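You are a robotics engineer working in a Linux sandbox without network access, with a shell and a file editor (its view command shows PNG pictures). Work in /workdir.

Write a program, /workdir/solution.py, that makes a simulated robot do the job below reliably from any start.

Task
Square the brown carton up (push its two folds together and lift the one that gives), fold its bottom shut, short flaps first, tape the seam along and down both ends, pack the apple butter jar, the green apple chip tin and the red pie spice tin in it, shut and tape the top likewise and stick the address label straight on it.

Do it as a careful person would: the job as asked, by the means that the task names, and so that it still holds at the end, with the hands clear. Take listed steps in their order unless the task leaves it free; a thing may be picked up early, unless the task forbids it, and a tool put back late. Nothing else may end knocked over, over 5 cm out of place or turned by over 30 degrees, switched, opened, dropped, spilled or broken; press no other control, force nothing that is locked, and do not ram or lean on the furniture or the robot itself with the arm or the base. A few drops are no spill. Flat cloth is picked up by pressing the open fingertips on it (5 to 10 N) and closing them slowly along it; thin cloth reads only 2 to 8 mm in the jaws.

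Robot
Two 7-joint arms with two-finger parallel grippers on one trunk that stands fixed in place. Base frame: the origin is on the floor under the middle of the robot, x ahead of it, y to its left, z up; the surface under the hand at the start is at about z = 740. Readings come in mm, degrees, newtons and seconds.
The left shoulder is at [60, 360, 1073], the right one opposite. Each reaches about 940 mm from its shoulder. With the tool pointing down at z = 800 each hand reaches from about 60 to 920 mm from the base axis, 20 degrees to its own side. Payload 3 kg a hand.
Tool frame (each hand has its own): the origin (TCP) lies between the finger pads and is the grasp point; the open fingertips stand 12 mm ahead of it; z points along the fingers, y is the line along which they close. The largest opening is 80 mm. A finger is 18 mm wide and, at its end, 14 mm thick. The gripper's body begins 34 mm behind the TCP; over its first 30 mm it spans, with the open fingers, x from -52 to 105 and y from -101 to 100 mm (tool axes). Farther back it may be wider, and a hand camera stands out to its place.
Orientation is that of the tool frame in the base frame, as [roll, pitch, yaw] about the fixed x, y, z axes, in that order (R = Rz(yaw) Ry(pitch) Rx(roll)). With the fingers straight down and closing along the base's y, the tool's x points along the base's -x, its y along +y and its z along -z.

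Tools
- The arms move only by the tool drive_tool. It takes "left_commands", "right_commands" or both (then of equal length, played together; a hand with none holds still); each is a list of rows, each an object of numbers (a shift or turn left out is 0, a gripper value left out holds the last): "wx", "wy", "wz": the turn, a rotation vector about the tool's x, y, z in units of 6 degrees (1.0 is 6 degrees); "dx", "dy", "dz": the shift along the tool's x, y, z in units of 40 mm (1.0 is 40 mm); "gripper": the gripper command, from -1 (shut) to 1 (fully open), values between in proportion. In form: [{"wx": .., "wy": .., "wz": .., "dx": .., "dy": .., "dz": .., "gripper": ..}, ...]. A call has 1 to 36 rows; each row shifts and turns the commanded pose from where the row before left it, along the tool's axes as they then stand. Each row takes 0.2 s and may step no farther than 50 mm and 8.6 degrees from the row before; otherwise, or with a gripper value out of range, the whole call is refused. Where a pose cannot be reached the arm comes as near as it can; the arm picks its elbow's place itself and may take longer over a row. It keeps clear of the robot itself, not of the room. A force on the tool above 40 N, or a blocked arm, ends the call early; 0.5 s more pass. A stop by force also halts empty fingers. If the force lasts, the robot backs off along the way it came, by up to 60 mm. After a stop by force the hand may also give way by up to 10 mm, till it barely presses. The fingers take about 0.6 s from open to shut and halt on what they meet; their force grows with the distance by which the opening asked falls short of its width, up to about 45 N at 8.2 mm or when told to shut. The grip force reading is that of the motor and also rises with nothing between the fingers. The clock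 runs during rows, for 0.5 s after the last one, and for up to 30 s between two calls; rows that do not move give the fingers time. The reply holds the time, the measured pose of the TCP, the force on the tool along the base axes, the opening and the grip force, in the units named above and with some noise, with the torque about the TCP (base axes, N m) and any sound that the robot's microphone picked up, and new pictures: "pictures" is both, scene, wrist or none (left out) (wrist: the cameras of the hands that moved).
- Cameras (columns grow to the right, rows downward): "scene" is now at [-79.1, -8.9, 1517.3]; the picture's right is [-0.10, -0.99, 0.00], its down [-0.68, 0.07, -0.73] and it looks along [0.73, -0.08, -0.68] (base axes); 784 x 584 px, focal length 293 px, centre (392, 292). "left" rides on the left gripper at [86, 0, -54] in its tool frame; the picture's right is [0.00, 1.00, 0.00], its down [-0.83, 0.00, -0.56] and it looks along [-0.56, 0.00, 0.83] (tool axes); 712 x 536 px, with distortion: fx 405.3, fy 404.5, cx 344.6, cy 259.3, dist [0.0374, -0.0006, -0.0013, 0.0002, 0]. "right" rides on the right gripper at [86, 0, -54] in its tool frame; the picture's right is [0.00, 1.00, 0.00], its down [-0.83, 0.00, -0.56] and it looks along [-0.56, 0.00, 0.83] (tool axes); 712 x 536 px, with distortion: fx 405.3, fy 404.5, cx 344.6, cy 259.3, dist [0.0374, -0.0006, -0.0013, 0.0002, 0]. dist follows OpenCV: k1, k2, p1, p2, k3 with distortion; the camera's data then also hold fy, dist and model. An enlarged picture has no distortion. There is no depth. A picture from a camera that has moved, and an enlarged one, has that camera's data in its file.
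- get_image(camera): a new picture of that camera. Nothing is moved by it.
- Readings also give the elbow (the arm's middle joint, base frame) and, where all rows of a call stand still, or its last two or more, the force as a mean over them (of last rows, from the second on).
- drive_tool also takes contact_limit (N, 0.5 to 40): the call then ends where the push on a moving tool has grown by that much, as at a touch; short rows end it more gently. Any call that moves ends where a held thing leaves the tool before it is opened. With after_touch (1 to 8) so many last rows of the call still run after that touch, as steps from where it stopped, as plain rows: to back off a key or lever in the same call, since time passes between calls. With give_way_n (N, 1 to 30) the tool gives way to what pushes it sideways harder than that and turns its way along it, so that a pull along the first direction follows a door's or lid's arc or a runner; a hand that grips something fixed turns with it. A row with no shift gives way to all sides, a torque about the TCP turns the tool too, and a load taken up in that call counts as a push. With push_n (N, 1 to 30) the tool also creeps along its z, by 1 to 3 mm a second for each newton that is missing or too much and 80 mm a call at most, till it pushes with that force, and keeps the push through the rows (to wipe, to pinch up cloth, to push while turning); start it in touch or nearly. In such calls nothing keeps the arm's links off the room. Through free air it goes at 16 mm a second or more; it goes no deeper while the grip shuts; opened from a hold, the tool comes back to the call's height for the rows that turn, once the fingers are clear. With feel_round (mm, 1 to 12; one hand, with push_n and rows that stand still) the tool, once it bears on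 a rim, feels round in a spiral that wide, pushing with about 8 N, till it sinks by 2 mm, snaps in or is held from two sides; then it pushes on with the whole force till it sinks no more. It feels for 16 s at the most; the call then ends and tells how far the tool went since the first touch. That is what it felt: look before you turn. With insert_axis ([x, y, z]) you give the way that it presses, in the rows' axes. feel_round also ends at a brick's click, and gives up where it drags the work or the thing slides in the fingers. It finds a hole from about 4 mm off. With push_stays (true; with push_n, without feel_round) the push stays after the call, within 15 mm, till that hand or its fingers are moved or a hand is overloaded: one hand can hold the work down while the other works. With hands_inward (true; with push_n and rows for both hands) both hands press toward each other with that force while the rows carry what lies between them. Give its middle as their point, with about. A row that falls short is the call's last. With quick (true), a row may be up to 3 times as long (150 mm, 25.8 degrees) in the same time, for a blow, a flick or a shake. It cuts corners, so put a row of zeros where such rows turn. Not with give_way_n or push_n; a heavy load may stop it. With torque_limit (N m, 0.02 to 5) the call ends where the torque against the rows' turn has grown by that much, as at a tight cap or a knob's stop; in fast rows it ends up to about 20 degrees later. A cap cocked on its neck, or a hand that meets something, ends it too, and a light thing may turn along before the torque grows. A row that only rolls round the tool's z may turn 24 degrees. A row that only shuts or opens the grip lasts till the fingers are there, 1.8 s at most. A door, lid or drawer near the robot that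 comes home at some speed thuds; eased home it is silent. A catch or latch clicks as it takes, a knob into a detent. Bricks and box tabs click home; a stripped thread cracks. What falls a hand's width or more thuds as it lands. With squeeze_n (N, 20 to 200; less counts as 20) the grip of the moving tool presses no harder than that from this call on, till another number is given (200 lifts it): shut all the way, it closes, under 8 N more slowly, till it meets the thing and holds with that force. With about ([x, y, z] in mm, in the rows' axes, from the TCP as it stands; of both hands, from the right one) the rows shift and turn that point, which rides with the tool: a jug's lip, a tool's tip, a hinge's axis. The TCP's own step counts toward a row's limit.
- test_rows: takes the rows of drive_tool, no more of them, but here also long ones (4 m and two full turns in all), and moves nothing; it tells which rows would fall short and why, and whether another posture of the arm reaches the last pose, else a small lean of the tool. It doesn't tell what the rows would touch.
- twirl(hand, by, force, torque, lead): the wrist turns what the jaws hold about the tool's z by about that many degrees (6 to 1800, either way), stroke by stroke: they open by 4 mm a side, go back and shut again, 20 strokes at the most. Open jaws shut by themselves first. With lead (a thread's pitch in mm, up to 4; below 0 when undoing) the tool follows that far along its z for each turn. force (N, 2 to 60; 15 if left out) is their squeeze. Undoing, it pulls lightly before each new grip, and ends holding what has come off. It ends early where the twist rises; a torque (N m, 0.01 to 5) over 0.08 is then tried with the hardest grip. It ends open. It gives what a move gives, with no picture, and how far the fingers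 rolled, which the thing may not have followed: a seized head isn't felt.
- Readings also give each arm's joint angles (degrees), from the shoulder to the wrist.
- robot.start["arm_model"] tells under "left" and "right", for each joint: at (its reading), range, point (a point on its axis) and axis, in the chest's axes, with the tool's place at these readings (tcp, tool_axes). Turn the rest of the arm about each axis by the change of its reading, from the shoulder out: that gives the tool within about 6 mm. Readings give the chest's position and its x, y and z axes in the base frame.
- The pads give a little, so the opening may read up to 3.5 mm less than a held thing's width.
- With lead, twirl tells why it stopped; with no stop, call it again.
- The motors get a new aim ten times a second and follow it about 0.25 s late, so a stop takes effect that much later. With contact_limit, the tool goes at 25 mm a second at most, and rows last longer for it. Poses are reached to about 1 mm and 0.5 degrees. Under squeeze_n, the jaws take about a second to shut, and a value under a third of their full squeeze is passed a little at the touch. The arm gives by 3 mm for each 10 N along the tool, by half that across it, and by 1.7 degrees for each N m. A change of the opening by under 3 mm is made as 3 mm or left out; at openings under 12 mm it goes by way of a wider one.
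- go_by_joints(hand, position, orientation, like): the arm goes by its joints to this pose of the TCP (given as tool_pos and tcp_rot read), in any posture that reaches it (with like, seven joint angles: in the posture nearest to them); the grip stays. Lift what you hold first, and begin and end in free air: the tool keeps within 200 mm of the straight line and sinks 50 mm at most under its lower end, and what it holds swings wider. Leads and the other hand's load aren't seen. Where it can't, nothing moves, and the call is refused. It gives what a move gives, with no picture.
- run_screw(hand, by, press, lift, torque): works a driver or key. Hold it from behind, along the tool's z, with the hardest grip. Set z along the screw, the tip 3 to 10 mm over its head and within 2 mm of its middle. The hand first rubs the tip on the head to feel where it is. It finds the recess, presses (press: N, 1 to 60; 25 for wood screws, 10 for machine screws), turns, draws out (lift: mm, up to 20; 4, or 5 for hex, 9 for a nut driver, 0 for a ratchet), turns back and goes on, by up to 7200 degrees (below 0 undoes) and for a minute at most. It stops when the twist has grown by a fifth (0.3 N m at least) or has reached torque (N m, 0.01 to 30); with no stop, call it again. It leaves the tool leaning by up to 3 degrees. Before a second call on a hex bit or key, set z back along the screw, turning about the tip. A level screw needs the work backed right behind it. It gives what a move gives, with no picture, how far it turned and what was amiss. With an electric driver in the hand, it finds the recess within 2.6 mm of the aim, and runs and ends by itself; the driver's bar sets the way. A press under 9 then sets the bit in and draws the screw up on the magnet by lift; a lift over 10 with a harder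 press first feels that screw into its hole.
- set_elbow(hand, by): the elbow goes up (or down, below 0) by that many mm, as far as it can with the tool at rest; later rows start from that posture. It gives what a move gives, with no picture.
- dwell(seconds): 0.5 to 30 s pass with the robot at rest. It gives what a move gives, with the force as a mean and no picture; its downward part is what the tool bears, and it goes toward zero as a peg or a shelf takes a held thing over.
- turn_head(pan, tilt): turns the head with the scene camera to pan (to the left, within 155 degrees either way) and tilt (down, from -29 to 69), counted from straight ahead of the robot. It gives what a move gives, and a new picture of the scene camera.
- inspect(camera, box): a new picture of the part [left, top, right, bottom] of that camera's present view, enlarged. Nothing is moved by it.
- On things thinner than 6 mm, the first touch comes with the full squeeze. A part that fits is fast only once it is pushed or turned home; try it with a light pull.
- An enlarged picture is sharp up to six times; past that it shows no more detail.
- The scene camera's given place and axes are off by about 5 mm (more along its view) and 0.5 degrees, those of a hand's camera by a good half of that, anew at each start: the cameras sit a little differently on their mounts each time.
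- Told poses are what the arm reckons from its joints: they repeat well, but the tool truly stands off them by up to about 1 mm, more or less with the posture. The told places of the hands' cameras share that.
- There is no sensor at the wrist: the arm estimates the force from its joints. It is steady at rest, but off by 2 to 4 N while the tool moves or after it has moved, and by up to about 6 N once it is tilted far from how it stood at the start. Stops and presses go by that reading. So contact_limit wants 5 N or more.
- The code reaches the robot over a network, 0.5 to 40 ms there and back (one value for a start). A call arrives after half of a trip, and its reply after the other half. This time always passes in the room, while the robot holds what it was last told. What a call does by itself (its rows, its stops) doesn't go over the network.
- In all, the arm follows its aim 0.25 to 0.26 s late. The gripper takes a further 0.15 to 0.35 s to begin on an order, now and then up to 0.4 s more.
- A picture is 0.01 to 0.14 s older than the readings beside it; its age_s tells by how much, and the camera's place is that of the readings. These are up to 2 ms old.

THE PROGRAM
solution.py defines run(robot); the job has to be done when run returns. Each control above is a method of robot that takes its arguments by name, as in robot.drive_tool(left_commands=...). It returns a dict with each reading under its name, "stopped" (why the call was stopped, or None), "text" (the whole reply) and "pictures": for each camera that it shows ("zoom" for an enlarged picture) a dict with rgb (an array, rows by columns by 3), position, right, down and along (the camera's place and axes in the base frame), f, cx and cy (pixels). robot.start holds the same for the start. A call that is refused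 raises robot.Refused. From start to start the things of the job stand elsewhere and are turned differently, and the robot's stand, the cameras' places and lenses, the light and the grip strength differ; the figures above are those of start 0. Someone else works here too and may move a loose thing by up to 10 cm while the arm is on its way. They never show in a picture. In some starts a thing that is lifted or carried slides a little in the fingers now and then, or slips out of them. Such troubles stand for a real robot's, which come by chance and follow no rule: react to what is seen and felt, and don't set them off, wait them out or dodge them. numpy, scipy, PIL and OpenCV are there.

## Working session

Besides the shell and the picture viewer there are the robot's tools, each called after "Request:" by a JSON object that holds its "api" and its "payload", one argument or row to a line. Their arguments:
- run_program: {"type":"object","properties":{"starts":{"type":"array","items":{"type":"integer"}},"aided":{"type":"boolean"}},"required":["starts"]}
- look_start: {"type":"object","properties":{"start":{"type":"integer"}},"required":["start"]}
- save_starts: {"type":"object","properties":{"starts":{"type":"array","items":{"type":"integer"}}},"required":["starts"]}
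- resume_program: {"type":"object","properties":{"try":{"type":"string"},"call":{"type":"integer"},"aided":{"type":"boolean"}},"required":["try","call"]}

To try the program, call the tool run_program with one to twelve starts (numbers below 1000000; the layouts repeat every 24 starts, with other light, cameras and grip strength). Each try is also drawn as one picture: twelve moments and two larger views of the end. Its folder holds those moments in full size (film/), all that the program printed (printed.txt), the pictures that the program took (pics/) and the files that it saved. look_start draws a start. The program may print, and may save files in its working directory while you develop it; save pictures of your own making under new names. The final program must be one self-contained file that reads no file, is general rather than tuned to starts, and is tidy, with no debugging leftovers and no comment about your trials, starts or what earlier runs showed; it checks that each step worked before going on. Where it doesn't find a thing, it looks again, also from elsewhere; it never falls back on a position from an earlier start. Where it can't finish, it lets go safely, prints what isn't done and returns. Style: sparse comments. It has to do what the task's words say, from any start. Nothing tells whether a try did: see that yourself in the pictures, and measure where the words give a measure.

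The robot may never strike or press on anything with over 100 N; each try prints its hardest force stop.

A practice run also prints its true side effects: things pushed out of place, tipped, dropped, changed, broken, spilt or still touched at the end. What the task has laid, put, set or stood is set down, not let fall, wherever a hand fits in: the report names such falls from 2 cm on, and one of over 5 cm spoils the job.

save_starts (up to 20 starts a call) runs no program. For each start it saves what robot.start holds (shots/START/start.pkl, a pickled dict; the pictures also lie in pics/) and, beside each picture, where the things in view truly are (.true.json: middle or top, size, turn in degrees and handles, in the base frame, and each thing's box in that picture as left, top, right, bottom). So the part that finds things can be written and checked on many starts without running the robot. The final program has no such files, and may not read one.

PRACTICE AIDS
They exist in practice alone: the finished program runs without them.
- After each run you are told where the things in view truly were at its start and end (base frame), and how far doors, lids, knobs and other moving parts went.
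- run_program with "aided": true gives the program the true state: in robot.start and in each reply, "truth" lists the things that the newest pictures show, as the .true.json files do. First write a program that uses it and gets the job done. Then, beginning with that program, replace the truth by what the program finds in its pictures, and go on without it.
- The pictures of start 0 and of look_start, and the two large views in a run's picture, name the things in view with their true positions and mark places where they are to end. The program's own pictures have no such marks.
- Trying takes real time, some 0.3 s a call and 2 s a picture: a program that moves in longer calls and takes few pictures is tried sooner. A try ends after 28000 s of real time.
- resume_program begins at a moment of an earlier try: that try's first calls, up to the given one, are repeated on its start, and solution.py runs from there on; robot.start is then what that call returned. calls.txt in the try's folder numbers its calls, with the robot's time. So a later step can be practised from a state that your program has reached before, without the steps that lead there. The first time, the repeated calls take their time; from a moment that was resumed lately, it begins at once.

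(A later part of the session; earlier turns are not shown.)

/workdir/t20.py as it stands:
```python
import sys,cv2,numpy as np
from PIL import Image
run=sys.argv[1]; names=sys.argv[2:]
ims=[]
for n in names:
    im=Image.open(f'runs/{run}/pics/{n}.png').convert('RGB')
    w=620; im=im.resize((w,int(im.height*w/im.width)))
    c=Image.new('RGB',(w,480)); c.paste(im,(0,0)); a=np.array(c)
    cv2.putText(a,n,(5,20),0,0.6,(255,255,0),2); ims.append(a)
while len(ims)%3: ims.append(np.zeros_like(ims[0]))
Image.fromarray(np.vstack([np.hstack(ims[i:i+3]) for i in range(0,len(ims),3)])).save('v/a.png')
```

View /workdir/runs/098_start181/film.png

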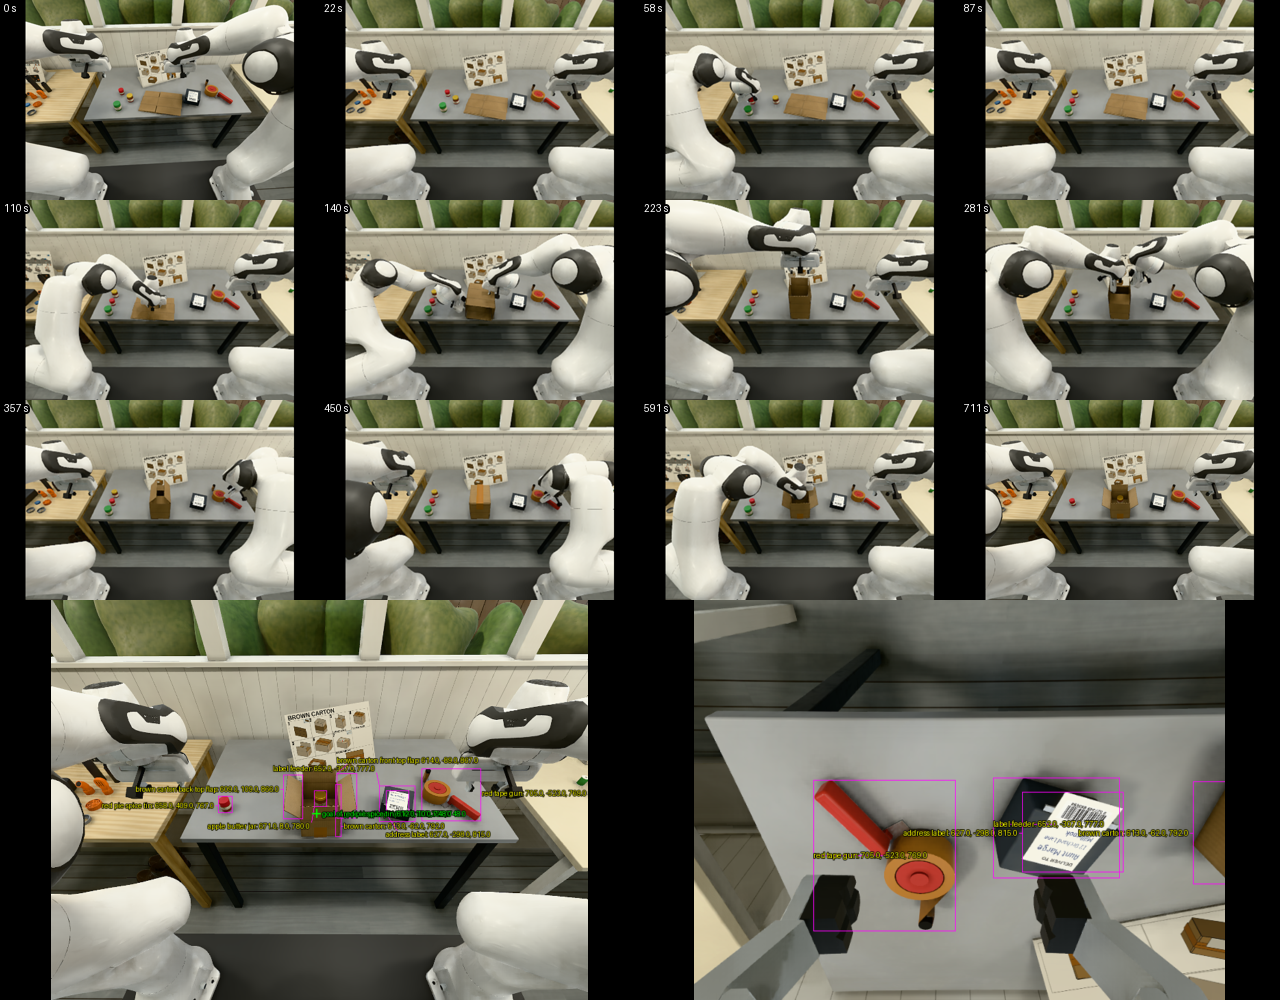

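```bash
cd /workdir; ls runs/098_start181/pics | grep png | tr '\n' ' ' | cut -c900-; echo; sed -n '250,330p' runs/098_start181/calls.txt | tr '\n' ';'; echo; cat src/f_job.py
```

```text
.png 306_zoom.png 307_zoom.png 308_zoom.png 311_left.png 322_left.png 325_zoom.png 326_zoom.png 327_zoom.png 330_left.png 336_zoom.png 339_left.png 341_left.png 343_zoom.png 344_zoom.png 346_left.png 348_left.png 350_left.png 353_zoom.png 355_left.png 357_left.png 360_zoom.png 361_zoom.png 364_left.png 366_left.png 368_left.png 371_zoom.png 373_left.png 375_left.png 377_zoom.png 378_zoom.png 380_left.png 382_left.png 384_left.png 387_zoom.png 390_left.png 392_left.png 394_zoom.png 395_zoom.png 397_left.png 399_left.png 401_left.png 

250 546.6 s drive_tool;251 546.6 s inspect;252 550.0 s drive_tool;253 550.0 s get_image;254 553.1 s drive_tool;255 553.4 s inspect;256 553.6 s inspect;257 557.0 s drive_tool;258 557.0 s get_image;259 560.2 s drive_tool;260 564.1 s drive_tool;261 569.5 s drive_tool;262 575.1 s drive_tool;263 575.1 s inspect;264 575.3 s inspect;265 575.5 s inspect;266 575.6 s inspect;267 575.8 s inspect;268 578.7 s drive_tool;269 580.0 s drive_tool;270 580.0 s get_image;271 581.9 s drive_tool;272 584.0 s drive_tool;273 586.1 s drive_tool;274 591.2 s drive_tool;275 594.8 s drive_tool;276 596.3 s drive_tool;277 598.2 s drive_tool;278 600.2 s drive_tool;279 601.7 s drive_tool;280 601.7 s get_image;281 604.9 s drive_tool;282 606.0 s go_by_joints;283 606.1 s inspect;284 606.2 s inspect;285 606.4 s inspect;286 608.5 s drive_tool;287 609.8 s drive_tool;288 609.8 s get_image;289 611.7 s drive_tool;290 613.7 s drive_tool;291 615.8 s drive_tool;292 617.5 s drive_tool;293 619.2 s drive_tool;294 619.3 s inspect;295 622.7 s drive_tool;296 622.7 s get_image;297 626.1 s drive_tool;298 626.1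 s get_image;299 629.3 s drive_tool;300 629.3 s inspect;301 629.6 s inspect;302 631.5 s drive_tool;303 631.5 s get_image;304 634.1 s drive_tool;305 634.1 s get_image;306 636.7 s drive_tool;307 636.7 s get_image;308 638.6 s drive_tool;309 641.8 s drive_tool;310 641.8 s inspect;311 645.2 s drive_tool;312 645.3 s get_image;313 648.6 s drive_tool;314 648.6 s get_image;315 651.8 s drive_tool;316 653.4 s go_by_joints;317 653.5 s inspect;318 653.7 s inspect;319 655.6 s drive_tool;320 655.6 s get_image;321 658.2 s drive_tool;322 658.2 s get_image;323 660.8 s drive_tool;324 660.8 s get_image;325 662.7 s drive_tool;326 665.9 s drive_tool;327 665.9 s inspect;328 669.3 s drive_tool;329 669.4 s get_image;330 672.7 s drive_tool;


# ---------------------------------------------------------------- the job's state

Site = namedtuple('Site', 'work flat shelf')


class Job:
    def __init__(self, robot):
        self.arms = Arms(robot)
        self.eyes = Eyes(self.arms)
        self.goods = {}  # those that stand on the table
        self.packed = {}
        self.fold_heights = itertools.cycle((9, 10.5, 8))
        self.box = self.gun = self.gun_home = self.label = self.site = self.lifted = None
        self.squeezed, self.bottom_up, self.flaps, self.tape_run = False, True, OPEN, False

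    def rim(self):
        """The height of the upper long flaps' hinges."""
        return TABLE + 2 * LONG_HINGE + (FLAP if self.bottom_up else CARD / 2) + 0.5

    def on_box(self, along, across, z):
        return level(self.box, z) + along * heading(self.box[2]) + across * heading(self.box[2] + 90)

    def attempt(self, step, tries=3):
        """Repeats a step, which looks afresh each time, until it works."""
        for tries_left in reversed(range(tries)):
            try:
                return step(self)
            except Trouble as trouble:
                if not tries_left:
                    raise
                print(f'Trying again: {trouble}')
                self.arms.let_go()

    def obstacles(self):
        return self.goods if self.bottom_up else {**self.goods, OPEN_CARTON: self.box}

    def locate_flat_carton(self):
        self.arms.home()
        place = find_flat_carton(self.eyes.zoom_at(self.box, 230), self.eyes.table)
        self.box = self.eyes.search('flat carton', find_flat_carton, 'left') if place is None else place

    def locate_box(self, name, shape, guesses=((),), doubt=(), above=0):
        """Fits the carton's place near where it should be, and any further parameters from their guesses."""
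        eyes, options = self.eyes, dict(doubt=V(30, 30, 15, *doubt), slack=1.8)
        looks = ((partial(eyes.zoom_at, self.box, 150, 260), (0,)), (partial(eyes.zoom_at, self.box, 250, 260), (-70, 0, 70)),
                 (partial(eyes.look_over, 'left', self.box, 480, 220), (-70, 0, 70)))
        self.arms.home()
        for look, shifts in looks:
            views = [look()]
            starts = [V(*self.box + shift, *guess) for shift in block(shifts, shifts, (0,)) for guess in guesses]
            found = best_fit(shape, starts, views[0], 'card', 0.7, reaches=(30, 20, 10, 5, 3, 2), **options)
            if found is not None:
                break
        else:
            raise Trouble(f'the carton is not seen {name}')
        if above:
            views.append(eyes.look_over('left', found, above, 170, found[2] + 180))
            found, _ = fit(shape, found, views, 'card', (5, 3, 2), **options)
        self.arms.home('left')
        self.box = found[:3]
        return found[3:], views


def look_round(job):
    """Finds everything and picks the places to work at."""
    eyes = job.eyes
    job.arms.home()
    job.box = eyes.survey()
    job.gun = eyes.search('tape gun', find_gun, 'right')
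    job.label = eyes.search('address label', find_label, 'right')
    for good in GOODS:
        job.goods[good] = look_for(job, good)[:2]
    feeder_side = feeder(job.label)[0][:, 1].max()
    table = eyes.table
    free_to = table.front + 380 if table.leaflet is None else table.leaflet[:, 0].min()
    x = max(table.front + 90, np.clip(free_to - 225, 525, 610))
    flat = V(x, max(40, feeder_side + 305), -90)
    # This place and turn of the seam leave the taping arm the most room in its joints.
    y, azimuth = (np.interp(x, (525, 610, 645), values) for values in ((80, 10, -15), (10, 1, -3)))
    work = V(x, max(y, feeder_side + 130), azimuth)
    job.site = Site(work, flat, max(flat[1] + 335, job.box[1] + 250))


# ---------------------------------------------------------------- the jar and the tins

HAND_POINTS = np.vstack([block((-9, 9), (-54, -40, 40, 54), (TIP,)), block((-9, 9), (-66, 66), (-9,)),
                         block((-28, 28), range(-102, 103, 17), (-37, -68, -100)), block((-52,), (-20, 20), (-45, -83)),
                         block((50, 68, 86), (-13, 13), (-37,)), block((105,), (-13, 13), (-52,)),
                         drum((0, 0), 48, (-110, -140))[::3]])
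FIRM, SHALLOW = 16, 2  # how far from a good's top the TCP holds it
RAISING = ((180, -30), (0, 50))  # turns and tilts from which the hand can bring a fallen good upright

# The camera lies toward the azimuth; a positive tilt raises it.
Clasp = namedtuple('Clasp', 'x y z azimuth tilt')


def clasp_pose(clasp, up=0):
    x, y, z, azimuth, tilt = clasp
    return pose((x, y, z + up), aim(sin(tilt) * heading(azimuth) - cos(tilt) * Z, heading(azimuth)))


def clasp_way(start, end, up):
    return [clasp_pose(clasp, up) for clasp in np.linspace(start, end, 10)]


def upright_clasps(good, place, tilts, depth):
    return [Clasp(*place, TABLE + good.height - depth, azimuth, tilt) for tilt in tilts for azimuth in range(75, 256, 15)]


def fallen_clasps(good, place, turns_and_tilts):
    grip = level(place) - (good.height / 2 - FIRM) * heading(place[2])
    return [Clasp(*grip[:2], TABLE + good.radius + 2, (place[2] + turn + 40) % 360 - 40, tilt) for turn, tilt in turns_and_tilts]


def room(good, things, points):
    """How far the points keep from the things other than that good."""
    return min([np.hypot(*(points[points[:, 2] < TABLE + other.height + 8, :2] - place[:2]).T).min(initial=999) - other.radius
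                for other, place in things.items() if other != good], default=50)


def best_clasp(good, things, clasps):
    """The one in which the left hand keeps clearest of the other things and of its joints' limits, or None."""
    rated = []
    for clasp in clasps:
        clear = room(good, things, carry(clasp_pose(clasp), HAND_POINTS))
        margin = leeway('left', clasp_pose(clasp), clasp_pose(clasp, 110)) if clear > 7 else -1
        if margin > 5:
            rated.append((min(clear, 25) + min(margin, 25) - 0.3 * abs(clasp.tilt) - 0.04 * abs(clasp.azimuth - 180), clasp))
    return max(rated)[1] if rated else None


def packing_clasp(good, things):
    return best_clasp(good, things, upright_clasps(good, things[good], [good.tilt], SHALLOW))


def holds(arms, good):
    return abs(arms.opening('left') + 1.5 - 2 * good.lid_radius) < 6


def look_for(job, good):
    return job.eyes.search(good.name, lambda view, table: find_good(view, table, good, job.gun), 'left')


def approach(job, good, clasp):
    """Brings the open hand over a standing good and aims the clasp anew by its camera."""
    arms, top = job.arms, TABLE + good.height - clasp.z
    arms.go('left', [clasp_pose(clasp, 130), clasp_pose(clasp, top + 50)], jaws=80)
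    arms.go('left', clasp_pose(clasp, top + 26), step=15, wait=2)
    view = job.eyes.look('left')
    place, outlined = fit(partial(lid, good), V(*clasp[:2]), [view], good.colour, (10, 5, 3))
    filled = view.tone(good.colour)[silhouette(view, lid(good, place)) > 0].mean()
    if apart(place, clasp) > 10 or max(outlined, filled) < 0.55:
        raise Trouble(f'the {good.name} is not where it was')
    return Clasp(*place, *clasp[2:])


def take_good(job, good, clasp):
    arms = job.arms
    if arms.go('left', clasp_pose(clasp), step=10, wait=1, contact_limit=9):
        raise Trouble(f'the fingers struck the {good.name}')
    arms.grip('left', 0)
    if not holds(arms, good):
        raise Trouble(f'the fingers missed the {good.name}')


def carrying_way(job, good, start, end):
    """Low over the table, where a fall does little harm: round the other things if it can be, else over them."""
    def detour(p):
        return apart(start, p) + apart(p, end)

    held = drum((0, 0), good.radius + 10, (TABLE + 10,))
    middle = np.add(start, end) / 2
    spots = block(np.arange(job.eyes.table.front + 50, max(start.x, end.x), 30), np.linspace(start.y, end.y, 7), (0,))
    for spot in [middle, *sorted(spots, key=detour)]:
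        via = V(*spot[:2], *middle[2:])
        way = clasp_way(start, via, 26) + clasp_way(via, end, 26)[1:]
        swept = np.vstack([[*carry(T, HAND_POINTS), *held + level(T[:3, 3], 0)] for T in way[2:-2]])
        if room(good, job.obstacles(), swept) > 7 and leeway('left', *way[::3]) > 5:
            return way
    return clasp_way(start, end, 92)


def move_good(job, good, start, end):
    arms, way = job.arms, carrying_way(job, good, start, end)
    take_good(job, good, start)
    arms.go('left', way + [clasp_pose(end, 20)], step=20, turn=6)
    if not holds(arms, good):
        raise Trouble(f'the {good.name} slipped out of the fingers')
    arms.go('left', clasp_pose(end, -1), step=5, wait=1, contact_limit=7)
    arms.grip('left', 80)
    arms.go('left', clasp_pose(end, 110), step=25)
    job.goods[good] = V(end.x, end.y)


def shelved(job, good):
    return job.goods[good][1] > job.site.shelf - 8 and packing_clasp(good, job.goods) is not None


def shelf_places(job, good):
    """Free places beside the working area from which this good, and those already there, can be packed."""
    table, shelf = job.eyes.table, job.site.shelf
    near = max(table.front + 50, 480)
    spots = block(np.arange(near, 810, 20), np.arange(shelf, table.left - 45, 20), (0,))[:, :2]
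    for spacing, spot in itertools.product((95, 75), sorted(spots, key=lambda p: p[0] + 0.7 * p[1])):
        goods = {**job.goods, good: spot}
        if all(apart(spot, place) > spacing for other, place in goods.items() if other != good):
            if all(packing_clasp(other, goods) for other in goods if other == good or shelved(job, other)):
                yield spot


def plan_aside(job, goods):
    """The first of these goods that can be put aside, with the clasps for taking it and for setting it down."""
    for good in goods:
        pick = partial(best_clasp, good, job.obstacles())
        start = pick(upright_clasps(good, job.goods[good], (0, -15, -25, -35, -42), FIRM))
        for spot in shelf_places(job, good) if start else ():
            end = pick(upright_clasps(good, spot, [start.tilt], FIRM))
            if end:
                return good, start, end
    raise Trouble('the goods stand so that the hand cannot get at them')


def put_aside(job, goods):
    good, start, end = plan_aside(job, goods)
    move_good(job, good, approach(job, good, start), end)


def plan_raising(job, good, place):
    """Clasps that stand a fallen good on the shelf or lay it where this can be done next, or None."""
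    pick = partial(best_clasp, good, job.obstacles())
    for hold in (*RAISING, *itertools.product((180, 0), (0, -20, 25))):
        start = pick(fallen_clasps(good, place, [hold]))
        for spot in shelf_places(job, good) if start else ():
            if hold in RAISING:
                end = pick(upright_clasps(good, spot, [start.tilt - math.copysign(90, start.tilt)], FIRM))
            else:
                places = [p for p in block(spot[:1], spot[1:], range(-90, 91, 30)) if pick(fallen_clasps(good, p, RAISING))]
                end = pick([clasp for p in places for clasp in fallen_clasps(good, p, [hold])])
            if end and leeway('left', *clasp_way(start, end, 60)) > 5:
                return start, end
    return None


def locate_goods(job):
    """Finds the goods that are still on the table, and stands up any that has fallen over."""
    for _ in range(6):
        places = {good: look_for(job, good) for good in job.goods}
        job.goods = {good: place[:2] for good, place in places.items()}
        fallen = next((good for good in places if len(places[good]) == 3), None)
        if fallen is None:
            return
        clasps = plan_raising(job, fallen, places[fallen])
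        if clasps:
            job.arms.go('left', [clasp_pose(clasps[0], up) for up in (220, 130, 70)], jaws=80, step=30)
            move_good(job, fallen, *clasps)
        else:
            put_aside(job, [good for good in places if 0 < apart(places[good], places[fallen]) < 130])
    raise Trouble('the goods do not stay upright')


def make_room(job):
    for _ in range(6):
        locate_goods(job)
        in_the_way = [good for good in GOODS if not shelved(job, good)]
        if not in_the_way:
            return
        put_aside(job, sorted(in_the_way, key=lambda good: -good.tilt))
    raise Trouble('the goods are still in the way')
```

```bash
cd /workdir; cat src/d_arms.py; cat src/z_run.py
```

```text
# ---------------------------------------------------------------- the arms

SHOULDER = V(60, -360, 1073)  # the right one; the left arm and its joint angles are its mirror image
LOWEST = V(-164, -99, -164, 6, -164, -33, -209)
HIGHEST = V(164, 99, 164, 174, 164, 179, 119)
HOME = {'left': pose((450, 450, 1050), down(180)), 'right': pose((450, -450, 1050), down(180))}
ASIDE = pose((280, -740, 1150), down(120))  # where the right hand waits while the left one works on its side
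HOME_JOINTS = V(-13, -25, 0, 147, 0, 58, -13)
GIVE = 0.45  # mm that the arm yields for each newton
TIP = 12  # from the TCP to the fingertips


def postures(hand, T):
    """The elbow-up joint angles that reach T, and how far each set stays from its limits."""
    def dot(a, b):
        return (a * b).sum(-1, keepdims=True)

    def angle(a, b, axis):
        return np.arctan2(dot(np.cross(a, b), axis), dot(a, b))

    if hand == 'left':
        T = np.diag([1, -1, 1, 1]) @ T @ np.diag([1, -1, 1, 1])
    q7 = np.radians(np.arange(LOWEST[6], HIGHEST[6], 3))[:, None]
    x, y, z = T[:3, :3].T
    offset = np.sin(q7) * y - np.cos(q7) * x
    wrist = T[:3, 3] - 210.4 * z - 88 * offset
    back = SHOULDER - wrist
    span, upper, fore = np.sqrt(dot(back, back)), math.hypot(316, 82.5), math.hypot(384, 82.5)
    found = []
    with np.errstate(invalid='ignore'):
        q4 = (2 * math.pi - math.atan2(316, 82.5) - math.atan2(384, 82.5)
              - np.arccos((upper ** 2 + fore ** 2 - span ** 2) / (2 * upper * fore)))
        off_line = np.arccos((fore ** 2 + span ** 2 - upper ** 2) / (2 * fore * span)) + math.atan2(82.5, 384)
        spread = np.arccos(-np.cos(off_line) * span / np.hypot(dot(back, z), dot(back, offset)))
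        for side in (1, -1):
            q6 = (np.arctan2(dot(back, offset), dot(back, z)) + side * spread + math.pi / 2) % math.tau - math.pi / 2
            forearm = np.cos(q6) * z + np.sin(q6) * offset
            inward = unit(back - dot(back, forearm) * forearm)
            upper_arm, elbow_axis = np.cos(q4) * forearm - np.sin(q4) * inward, np.cross(forearm, inward)
            lean = np.where(upper_arm[:, :1] < 0, -1, 1)
            q1 = np.arctan2(lean * upper_arm[:, 1:2], lean * upper_arm[:, :1])
            q3 = angle(np.hstack([-np.sin(q1), np.cos(q1), 0 * q1]), elbow_axis, upper_arm)
            q5 = angle(elbow_axis, np.cross(offset, z), forearm)
            found.append(np.degrees(np.hstack([q1, lean * np.arccos(upper_arm[:, 2:]), q3, q4, q5, q6, q7])))
    q = np.vstack(found)
    q = q[np.isfinite(q).all(1)]
    q = q[(abs(q[:, 1]) < 92) & (abs(q[:, 2]) < 110)]
    return q, np.minimum(np.minimum(q - LOWEST, HIGHEST - q).min(1), q[:, 3] - 30)


def leeway(hand, *poses):
    """Degrees to the nearest joint limit at the worst of the poses, in postures like the usual one."""
    def best(q, margin):
        return margin[(abs(q[:, 2]) < 45) & (abs(q[:, 4]) < 100)].max(initial=-1)
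    return min(best(*postures(hand, T)) for T in poses)


def wrist_over(hand, T):
    """The leeway and the joint angles of the best posture with the wrist turned over and the elbow out."""
    return max(((margin, q.tolist()) for q, margin in zip(*postures(hand, T)) if q[4] < -60 and min(q[1], q[2]) > 0),
               default=(-90, HOME_JOINTS))


class Arms:
    def __init__(self, robot):
        self.robot, self.last, self.heard = robot, robot.start, Counter()
        self.aimed = {hand: self.pose(hand) for hand in HANDS}

    def pose(self, hand):
        turn = Rotation.from_euler('xyz', self.last[hand + '_tcp_rot'], degrees=True)
        return pose(self.last[hand + '_tool_pos'], turn.as_matrix())

    def force(self, hand):
        return V(*self.last[hand + '_force'])

    def opening(self, hand):
        return self.last[hand + '_opening']

    def squeeze(self, hand):
        return self.last[hand + '_grasp_force']

    def joints(self, hand):
        return V(*self.last[hand + '_joint angles'])

    def call(self, name, **arguments):
        try:
            self.last = getattr(self.robot, name)(**arguments)
        except self.robot.Refused as refusal:
            raise OutOfReach(f'the robot refused a move ({refusal})') from None
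        self.heard.update(re.findall(r'\b(?:rip|snap)\b', self.last['text']))
        return self.last

    def sync(self, *hands):
        for hand in hands or HANDS:
            self.aimed[hand] = self.pose(hand)

    def rows(self, ways, step, turn):
        """Rows of equal number that take each hand through its poses."""
        rows, now = {hand: [] for hand in ways}, dict(self.aimed)
        for leg in range(max(map(len, ways.values()))):
            goal = {hand: way[leg] if leg < len(way) else now[hand] for hand, way in ways.items()}
            gaps = [gap(now[hand], goal[hand]) for hand in ways]
            n = max(1, math.ceil(max(max(mm / step, degrees / turn) for mm, degrees in gaps) - 1e-6))
            for hand in ways:
                path = [between(now[hand], goal[hand], k / n) for k in range(n + 1)]
                for A, B in zip(path, path[1:]):
                    D = inverse(A) @ B
                    values = [*D[:3, 3] / 40, *Rotation.from_matrix(D[:3, :3]).as_rotvec(degrees=True) / 6]
                    rows[hand].append(dict(zip(('dx', 'dy', 'dz', 'wx', 'wy', 'wz'), map(float, values))))
            now.update(goal)
        return rows, now

    def move(self, left=None, right=None, step=40, turn=8, jaws=None, wait=0, **options):
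        """Takes one or both hands through poses, at most step mm and turn degrees in a row.

        Returns whether a contact_limit ended the move; any other stop is trouble.
        """
        jaws = jaws or {}
        ways = {hand: [] for hand in jaws}
        for hand, way in zip(HANDS, (left, right)):
            if way is not None:
                ways[hand] = [way] if isinstance(way, np.ndarray) else list(way)
        rows, goal = self.rows(ways, step, turn)
        for hand in ways:
            rows[hand] += [{'dx': 0.0} for _ in range(max(wait, 0 if rows[hand] else 1))]
            if hand in jaws:
                rows[hand][0]['gripper'] = float(np.clip(jaws[hand] / 40 - 1, -1, 1))
        for first in range(0, len(rows[hand]), 36):
            reply = self.call('drive_tool', **{h + '_commands': rows[h][first:first + 36] for h in ways}, **options)
            if 'out of reach' in reply['text']:
                self.sync(*ways)
                raise OutOfReach('a pose was out of reach')
            if reply['stopped']:
                self.sync(*ways)
                if 'contact_limit' not in options:
                    raise Trouble(reply['stopped'])
                return True
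        for hand in ways:
            along = goal[hand][:3, 2]
            crept = (self.pose(hand) - goal[hand])[:3, 3] @ along + GIVE * options.get('push_n', 0)
            self.aimed[hand] = shifted(goal[hand], crept * along) if 'push_n' in options else goal[hand]
        return False

    def go(self, hand, way, jaws=None, **options):
        return self.move(**{hand: way}, jaws=None if jaws is None else {hand: jaws}, **options)

    def grip(self, hand, opening, wait=2):
        self.move(jaws={hand: opening}, wait=wait)
        return self.opening(hand)

    def reaches(self, hand, way):
        rows, _ = self.rows({hand: way}, 60, 20)
        return 'fall short' not in self.robot.test_rows(**{hand + '_commands': rows[hand]})['text']

    def swing(self, hand, T, like):
        """Goes through free air to T, into the posture nearest to those joint angles."""
        orientation = Rotation.from_matrix(T[:3, :3]).as_euler('xyz', degrees=True)
        reply = self.call('go_by_joints', hand=hand, position=T[:3, 3].tolist(), orientation=orientation.tolist(),
                          like=[float(q) for q in like])
        self.sync(hand)
        if reply['stopped']:
            raise Trouble(reply['stopped'])

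    def home(self, *hands):
        """Rises clear of the work and goes to the side, where the head camera sees past the arm."""
        def away(hand):
            return max(gap(self.pose(hand), HOME[hand])) > 4

        hands, ways = hands or HANDS, {}
        for hand in filter(away, hands):
            T = self.aimed[hand]
            if apart(T[:3, 3], HOME[hand][:3, 3]) > 20 and T[2, 3] < 1010:
                ways[hand] = [pose(level(T[:3, 3], 1020), T[:3, :3])]
            if abs(self.joints(hand)[4]) < 75:
                ways[hand] = ways.get(hand, []) + [HOME[hand]]
        if ways:
            with contextlib.suppress(OutOfReach):
                self.move(**ways, wait=1)
            self.sync(*ways)
        for hand in hands:
            if away(hand) or abs(self.joints(hand) - HOME_JOINTS).max() > 30:
                self.swing(hand, HOME[hand], HOME_JOINTS)

    def let_go(self):
        """Sets down whatever a hand holds, opens both and takes them clear, as far as they will go."""
        self.sync()
        for hand in HANDS:
            with contextlib.suppress(Trouble):
                T = self.aimed[hand]
                if self.squeeze(hand) > 12 and self.opening(hand) > 1.2:
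                    self.go(hand, pose(level(T[:3, 3], TABLE + 35), T[:3, :3]), step=5, contact_limit=6)
                    self.grip(hand, self.opening(hand) + 20)
                if apart(T[:3, 3], HOME[hand][:3, 3]) > 20:
                    self.go(hand, shifted(self.aimed[hand], -60 * T[:3, 2]), step=10)
        for hand in HANDS:
            with contextlib.suppress(Trouble):
                self.home(hand)


# ---------------------------------------------------------------- the job

STEPS = (  # what it is, how it is done and how often it may be tried
    ('finding the things', look_round, 2),
    ('making room', make_room, 6),
    ('squaring the carton up', square_up, 4),
    ('standing it bottom up', stand_bottom_up, 3),
    ('folding the bottom shut', fold_flaps, 4),
    ('taping the bottom', tape_seam, 3),
    ('tipping the carton on end', tip_on_end, 3),
    ('standing it upright', stand_upright, 3),
    ('spreading the top flaps', spread_long_flaps, 3),
    *((f'packing the {good.name}', partial(pack_good, good), 5) for good in GOODS),
    ('raising the top flaps', erect_long_flaps, 3),
    ('folding the top shut', fold_flaps, 4),
    ('taping the top', tape_seam, 3),
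    ('sticking the label on', stick_label, 1),
    ('pressing the label down', press_label, 2),
    ('putting the tape gun back', return_gun, 3))


def run(robot):
    job = Job(robot)
    for k, (_, step, tries) in enumerate(STEPS):
        try:
            job.attempt(step, tries)
        except Exception as trouble:
            print(f'Stopped: {trouble}. Not done: {", ".join(name for name, _, _ in STEPS[k:])}.')
            job.arms.let_go()
            return
    print('The carton is packed, taped and labelled.')
```

```bash
cd /workdir; python3 t20.py 098_start181 326_zoom 330_left 336_zoom 339_left 343_zoom 346_left; ls runs/098_start181/film; for s in 183 185; do echo == $s; ls runs/098_start$s/pics | grep png | tr '\n' ' '; echo; done; tail -60 runs/098_start185/calls.txt | tr '\n' ';'
```

```text
00_0s.png
01_22s.png
02_58s.png
03_87s.png
04_110s.png
05_140s.png
06_223s.png
07_281s.png
08_357s.png
09_450s.png
10_591s.png
11_711s.png
== 183
000_left.png 000_right.png 000_scene.png 002_scene.png 003_zoom.png 005_left.png 008_left.png 012_right.png 014_right.png 017_zoom.png 018_zoom.png 019_zoom.png 020_zoom.png 021_zoom.png 022_zoom.png 023_zoom.png 024_zoom.png 028_left.png 040_zoom.png 041_zoom.png 042_zoom.png 046_left.png 057_zoom.png 058_zoom.png 059_zoom.png 063_left.png 073_zoom.png 074_zoom.png 075_zoom.png 076_zoom.png 085_zoom.png 094_zoom.png 111_zoom.png 132_zoom.png 133_zoom.png 144_zoom.png 145_zoom.png 147_left.png 157_zoom.png 159_left.png 169_zoom.png 171_left.png 183_zoom.png 185_left.png 193_zoom.png 195_left.png 197_zoom.png 199_left.png 201_zoom.png 204_right.png 248_zoom.png 250_left.png 254_left.png 257_zoom.png 260_left.png 262_zoom.png 264_left.png 277_zoom.png 279_left.png 281_zoom.png 283_left.png 295_zoom.png 297_left.png 299_zoom.png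 300_zoom.png 302_left.png 308_zoom.png 309_zoom.png 310_zoom.png 311_zoom.png 312_zoom.png 315_left.png 326_left.png 329_zoom.png 330_zoom.png 331_zoom.png 334_left.png 344_left.png 347_zoom.png 348_zoom.png 351_left.png 361_left.png 364_zoom.png 369_zoom.png 370_zoom.png 372_left.png 380_zoom.png 382_left.png 391_zoom.png 393_left.png 404_zoom.png 406_left.png 413_zoom.png 416_left.png 418_zoom.png 420_left.png 422_zoom.png 424_right.png 467_zoom.png 469_left.png 473_left.png 477_zoom.png 479_left.png 481_zoom.png 483_right.png 491_right.png 495_right.png 504_zoom.png 506_left.png 521_zoom.png 523_left.png 525_zoom.png 527_right.png 
== 185
000_left.png 000_right.png 000_scene.png 002_scene.png 003_zoom.png 005_left.png 008_left.png 012_right.png 014_right.png 017_zoom.png 018_zoom.png 019_zoom.png 020_zoom.png 021_zoom.png 022_zoom.png 023_zoom.png 024_zoom.png 028_left.png 038_zoom.png 039_zoom.png 040_zoom.png 043_left.png 055_zoom.png 056_zoom.png 057_zoom.png 061_left.png 072_zoom.png 073_zoom.png 074_zoom.png 075_zoom.png 085_zoom.png 111_zoom.png 112_zoom.png 123_zoom.png 124_zoom.png 127_left.png 136_zoom.png 138_left.png 148_zoom.png 150_left.png 162_zoom.png 164_left.png 172_zoom.png 174_left.png 177_zoom.png 179_left.png 181_zoom.png 183_right.png 226_zoom.png 228_left.png 233_left.png 236_zoom.png 238_left.png 240_zoom.png 242_left.png 255_zoom.png 257_left.png 260_zoom.png 262_left.png 274_zoom.png 276_left.png 278_zoom.png 279_zoom.png 281_left.png 287_zoom.png 288_zoom.png 289_zoom.png 290_zoom.png 291_zoom.png 294_left.png 304_left.png 308_zoom.png 309_zoom.png 310_zoom.png 313_left.png 323_left.png 325_zoom.png 326_zoom.png 330_left.png 340_left.png 343_zoom.png 348_zoom.png 349_zoom.png 351_left.png 359_zoom.png 361_left.png 370_zoom.png 372_left.png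 383_zoom.png 385_left.png 392_zoom.png 394_left.png 397_zoom.png 399_left.png 401_zoom.png 403_right.png 440_zoom.png 442_left.png 446_left.png 449_zoom.png 451_left.png 453_zoom.png 455_right.png 463_left.png 467_left.png 475_zoom.png 477_left.png 493_zoom.png 495_left.png 497_zoom.png 502_zoom.png 507_zoom.png 
401 891.8 s drive_tool;402 891.8 s get_image;403 895.0 s drive_tool;404 895.0 s inspect;405 897.1 s drive_tool;406 897.2 s get_image;407 899.1 s drive_tool;408 902.2 s drive_tool;409 904.9 s go_by_joints;410 904.9 s test_rows;411 909.3 s drive_tool;412 911.6 s drive_tool;413 911.6 s get_image;414 913.5 s drive_tool;415 915.1 s drive_tool;416 919.0 s drive_tool;417 919.0 s get_image;418 923.9 s drive_tool;419 929.0 s drive_tool;420 930.5 s drive_tool;421 933.6 s drive_tool;422 935.2 s drive_tool;423 938.5 s drive_tool;424 942.6 s go_by_joints;425 942.6 s inspect;426 946.1 s drive_tool;427 946.1 s get_image;428 949.3 s drive_tool;429 954.2 s drive_tool;430 955.9 s drive_tool;431 957.1 s drive_tool;432 958.0 s drive_tool;433 959.7 s drive_tool;434 960.8 s drive_tool;435 961.8 s drive_tool;436 963.5 s drive_tool;437 964.6 s drive_tool;438 965.5 s drive_tool;439 967.3 s drive_tool;440 968.4 s drive_tool;441 972.3 s drive_tool;442 972.3 s inspect;443 975.7 s drive_tool;444 975.8 s get_image;445 978.9 s drive_tool;446 979.0 s inspect;447 984.2 s drive_tool;448 986.1 s drive_tool;449 986.8 s drive_tool;450 991.2 s go_by_joints;451 991.2 s inspect;452 996.5 s drive_tool;453 997.7 s drive_tool;454 998.5 s drive_tool;455 1003.2 s go_by_joints;456 1003.2 s inspect;457 1008.5 s drive_tool;458 1010.4 s drive_tool;459 1011.1 s drive_tool;460 1015.1 s go_by_joints;
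```

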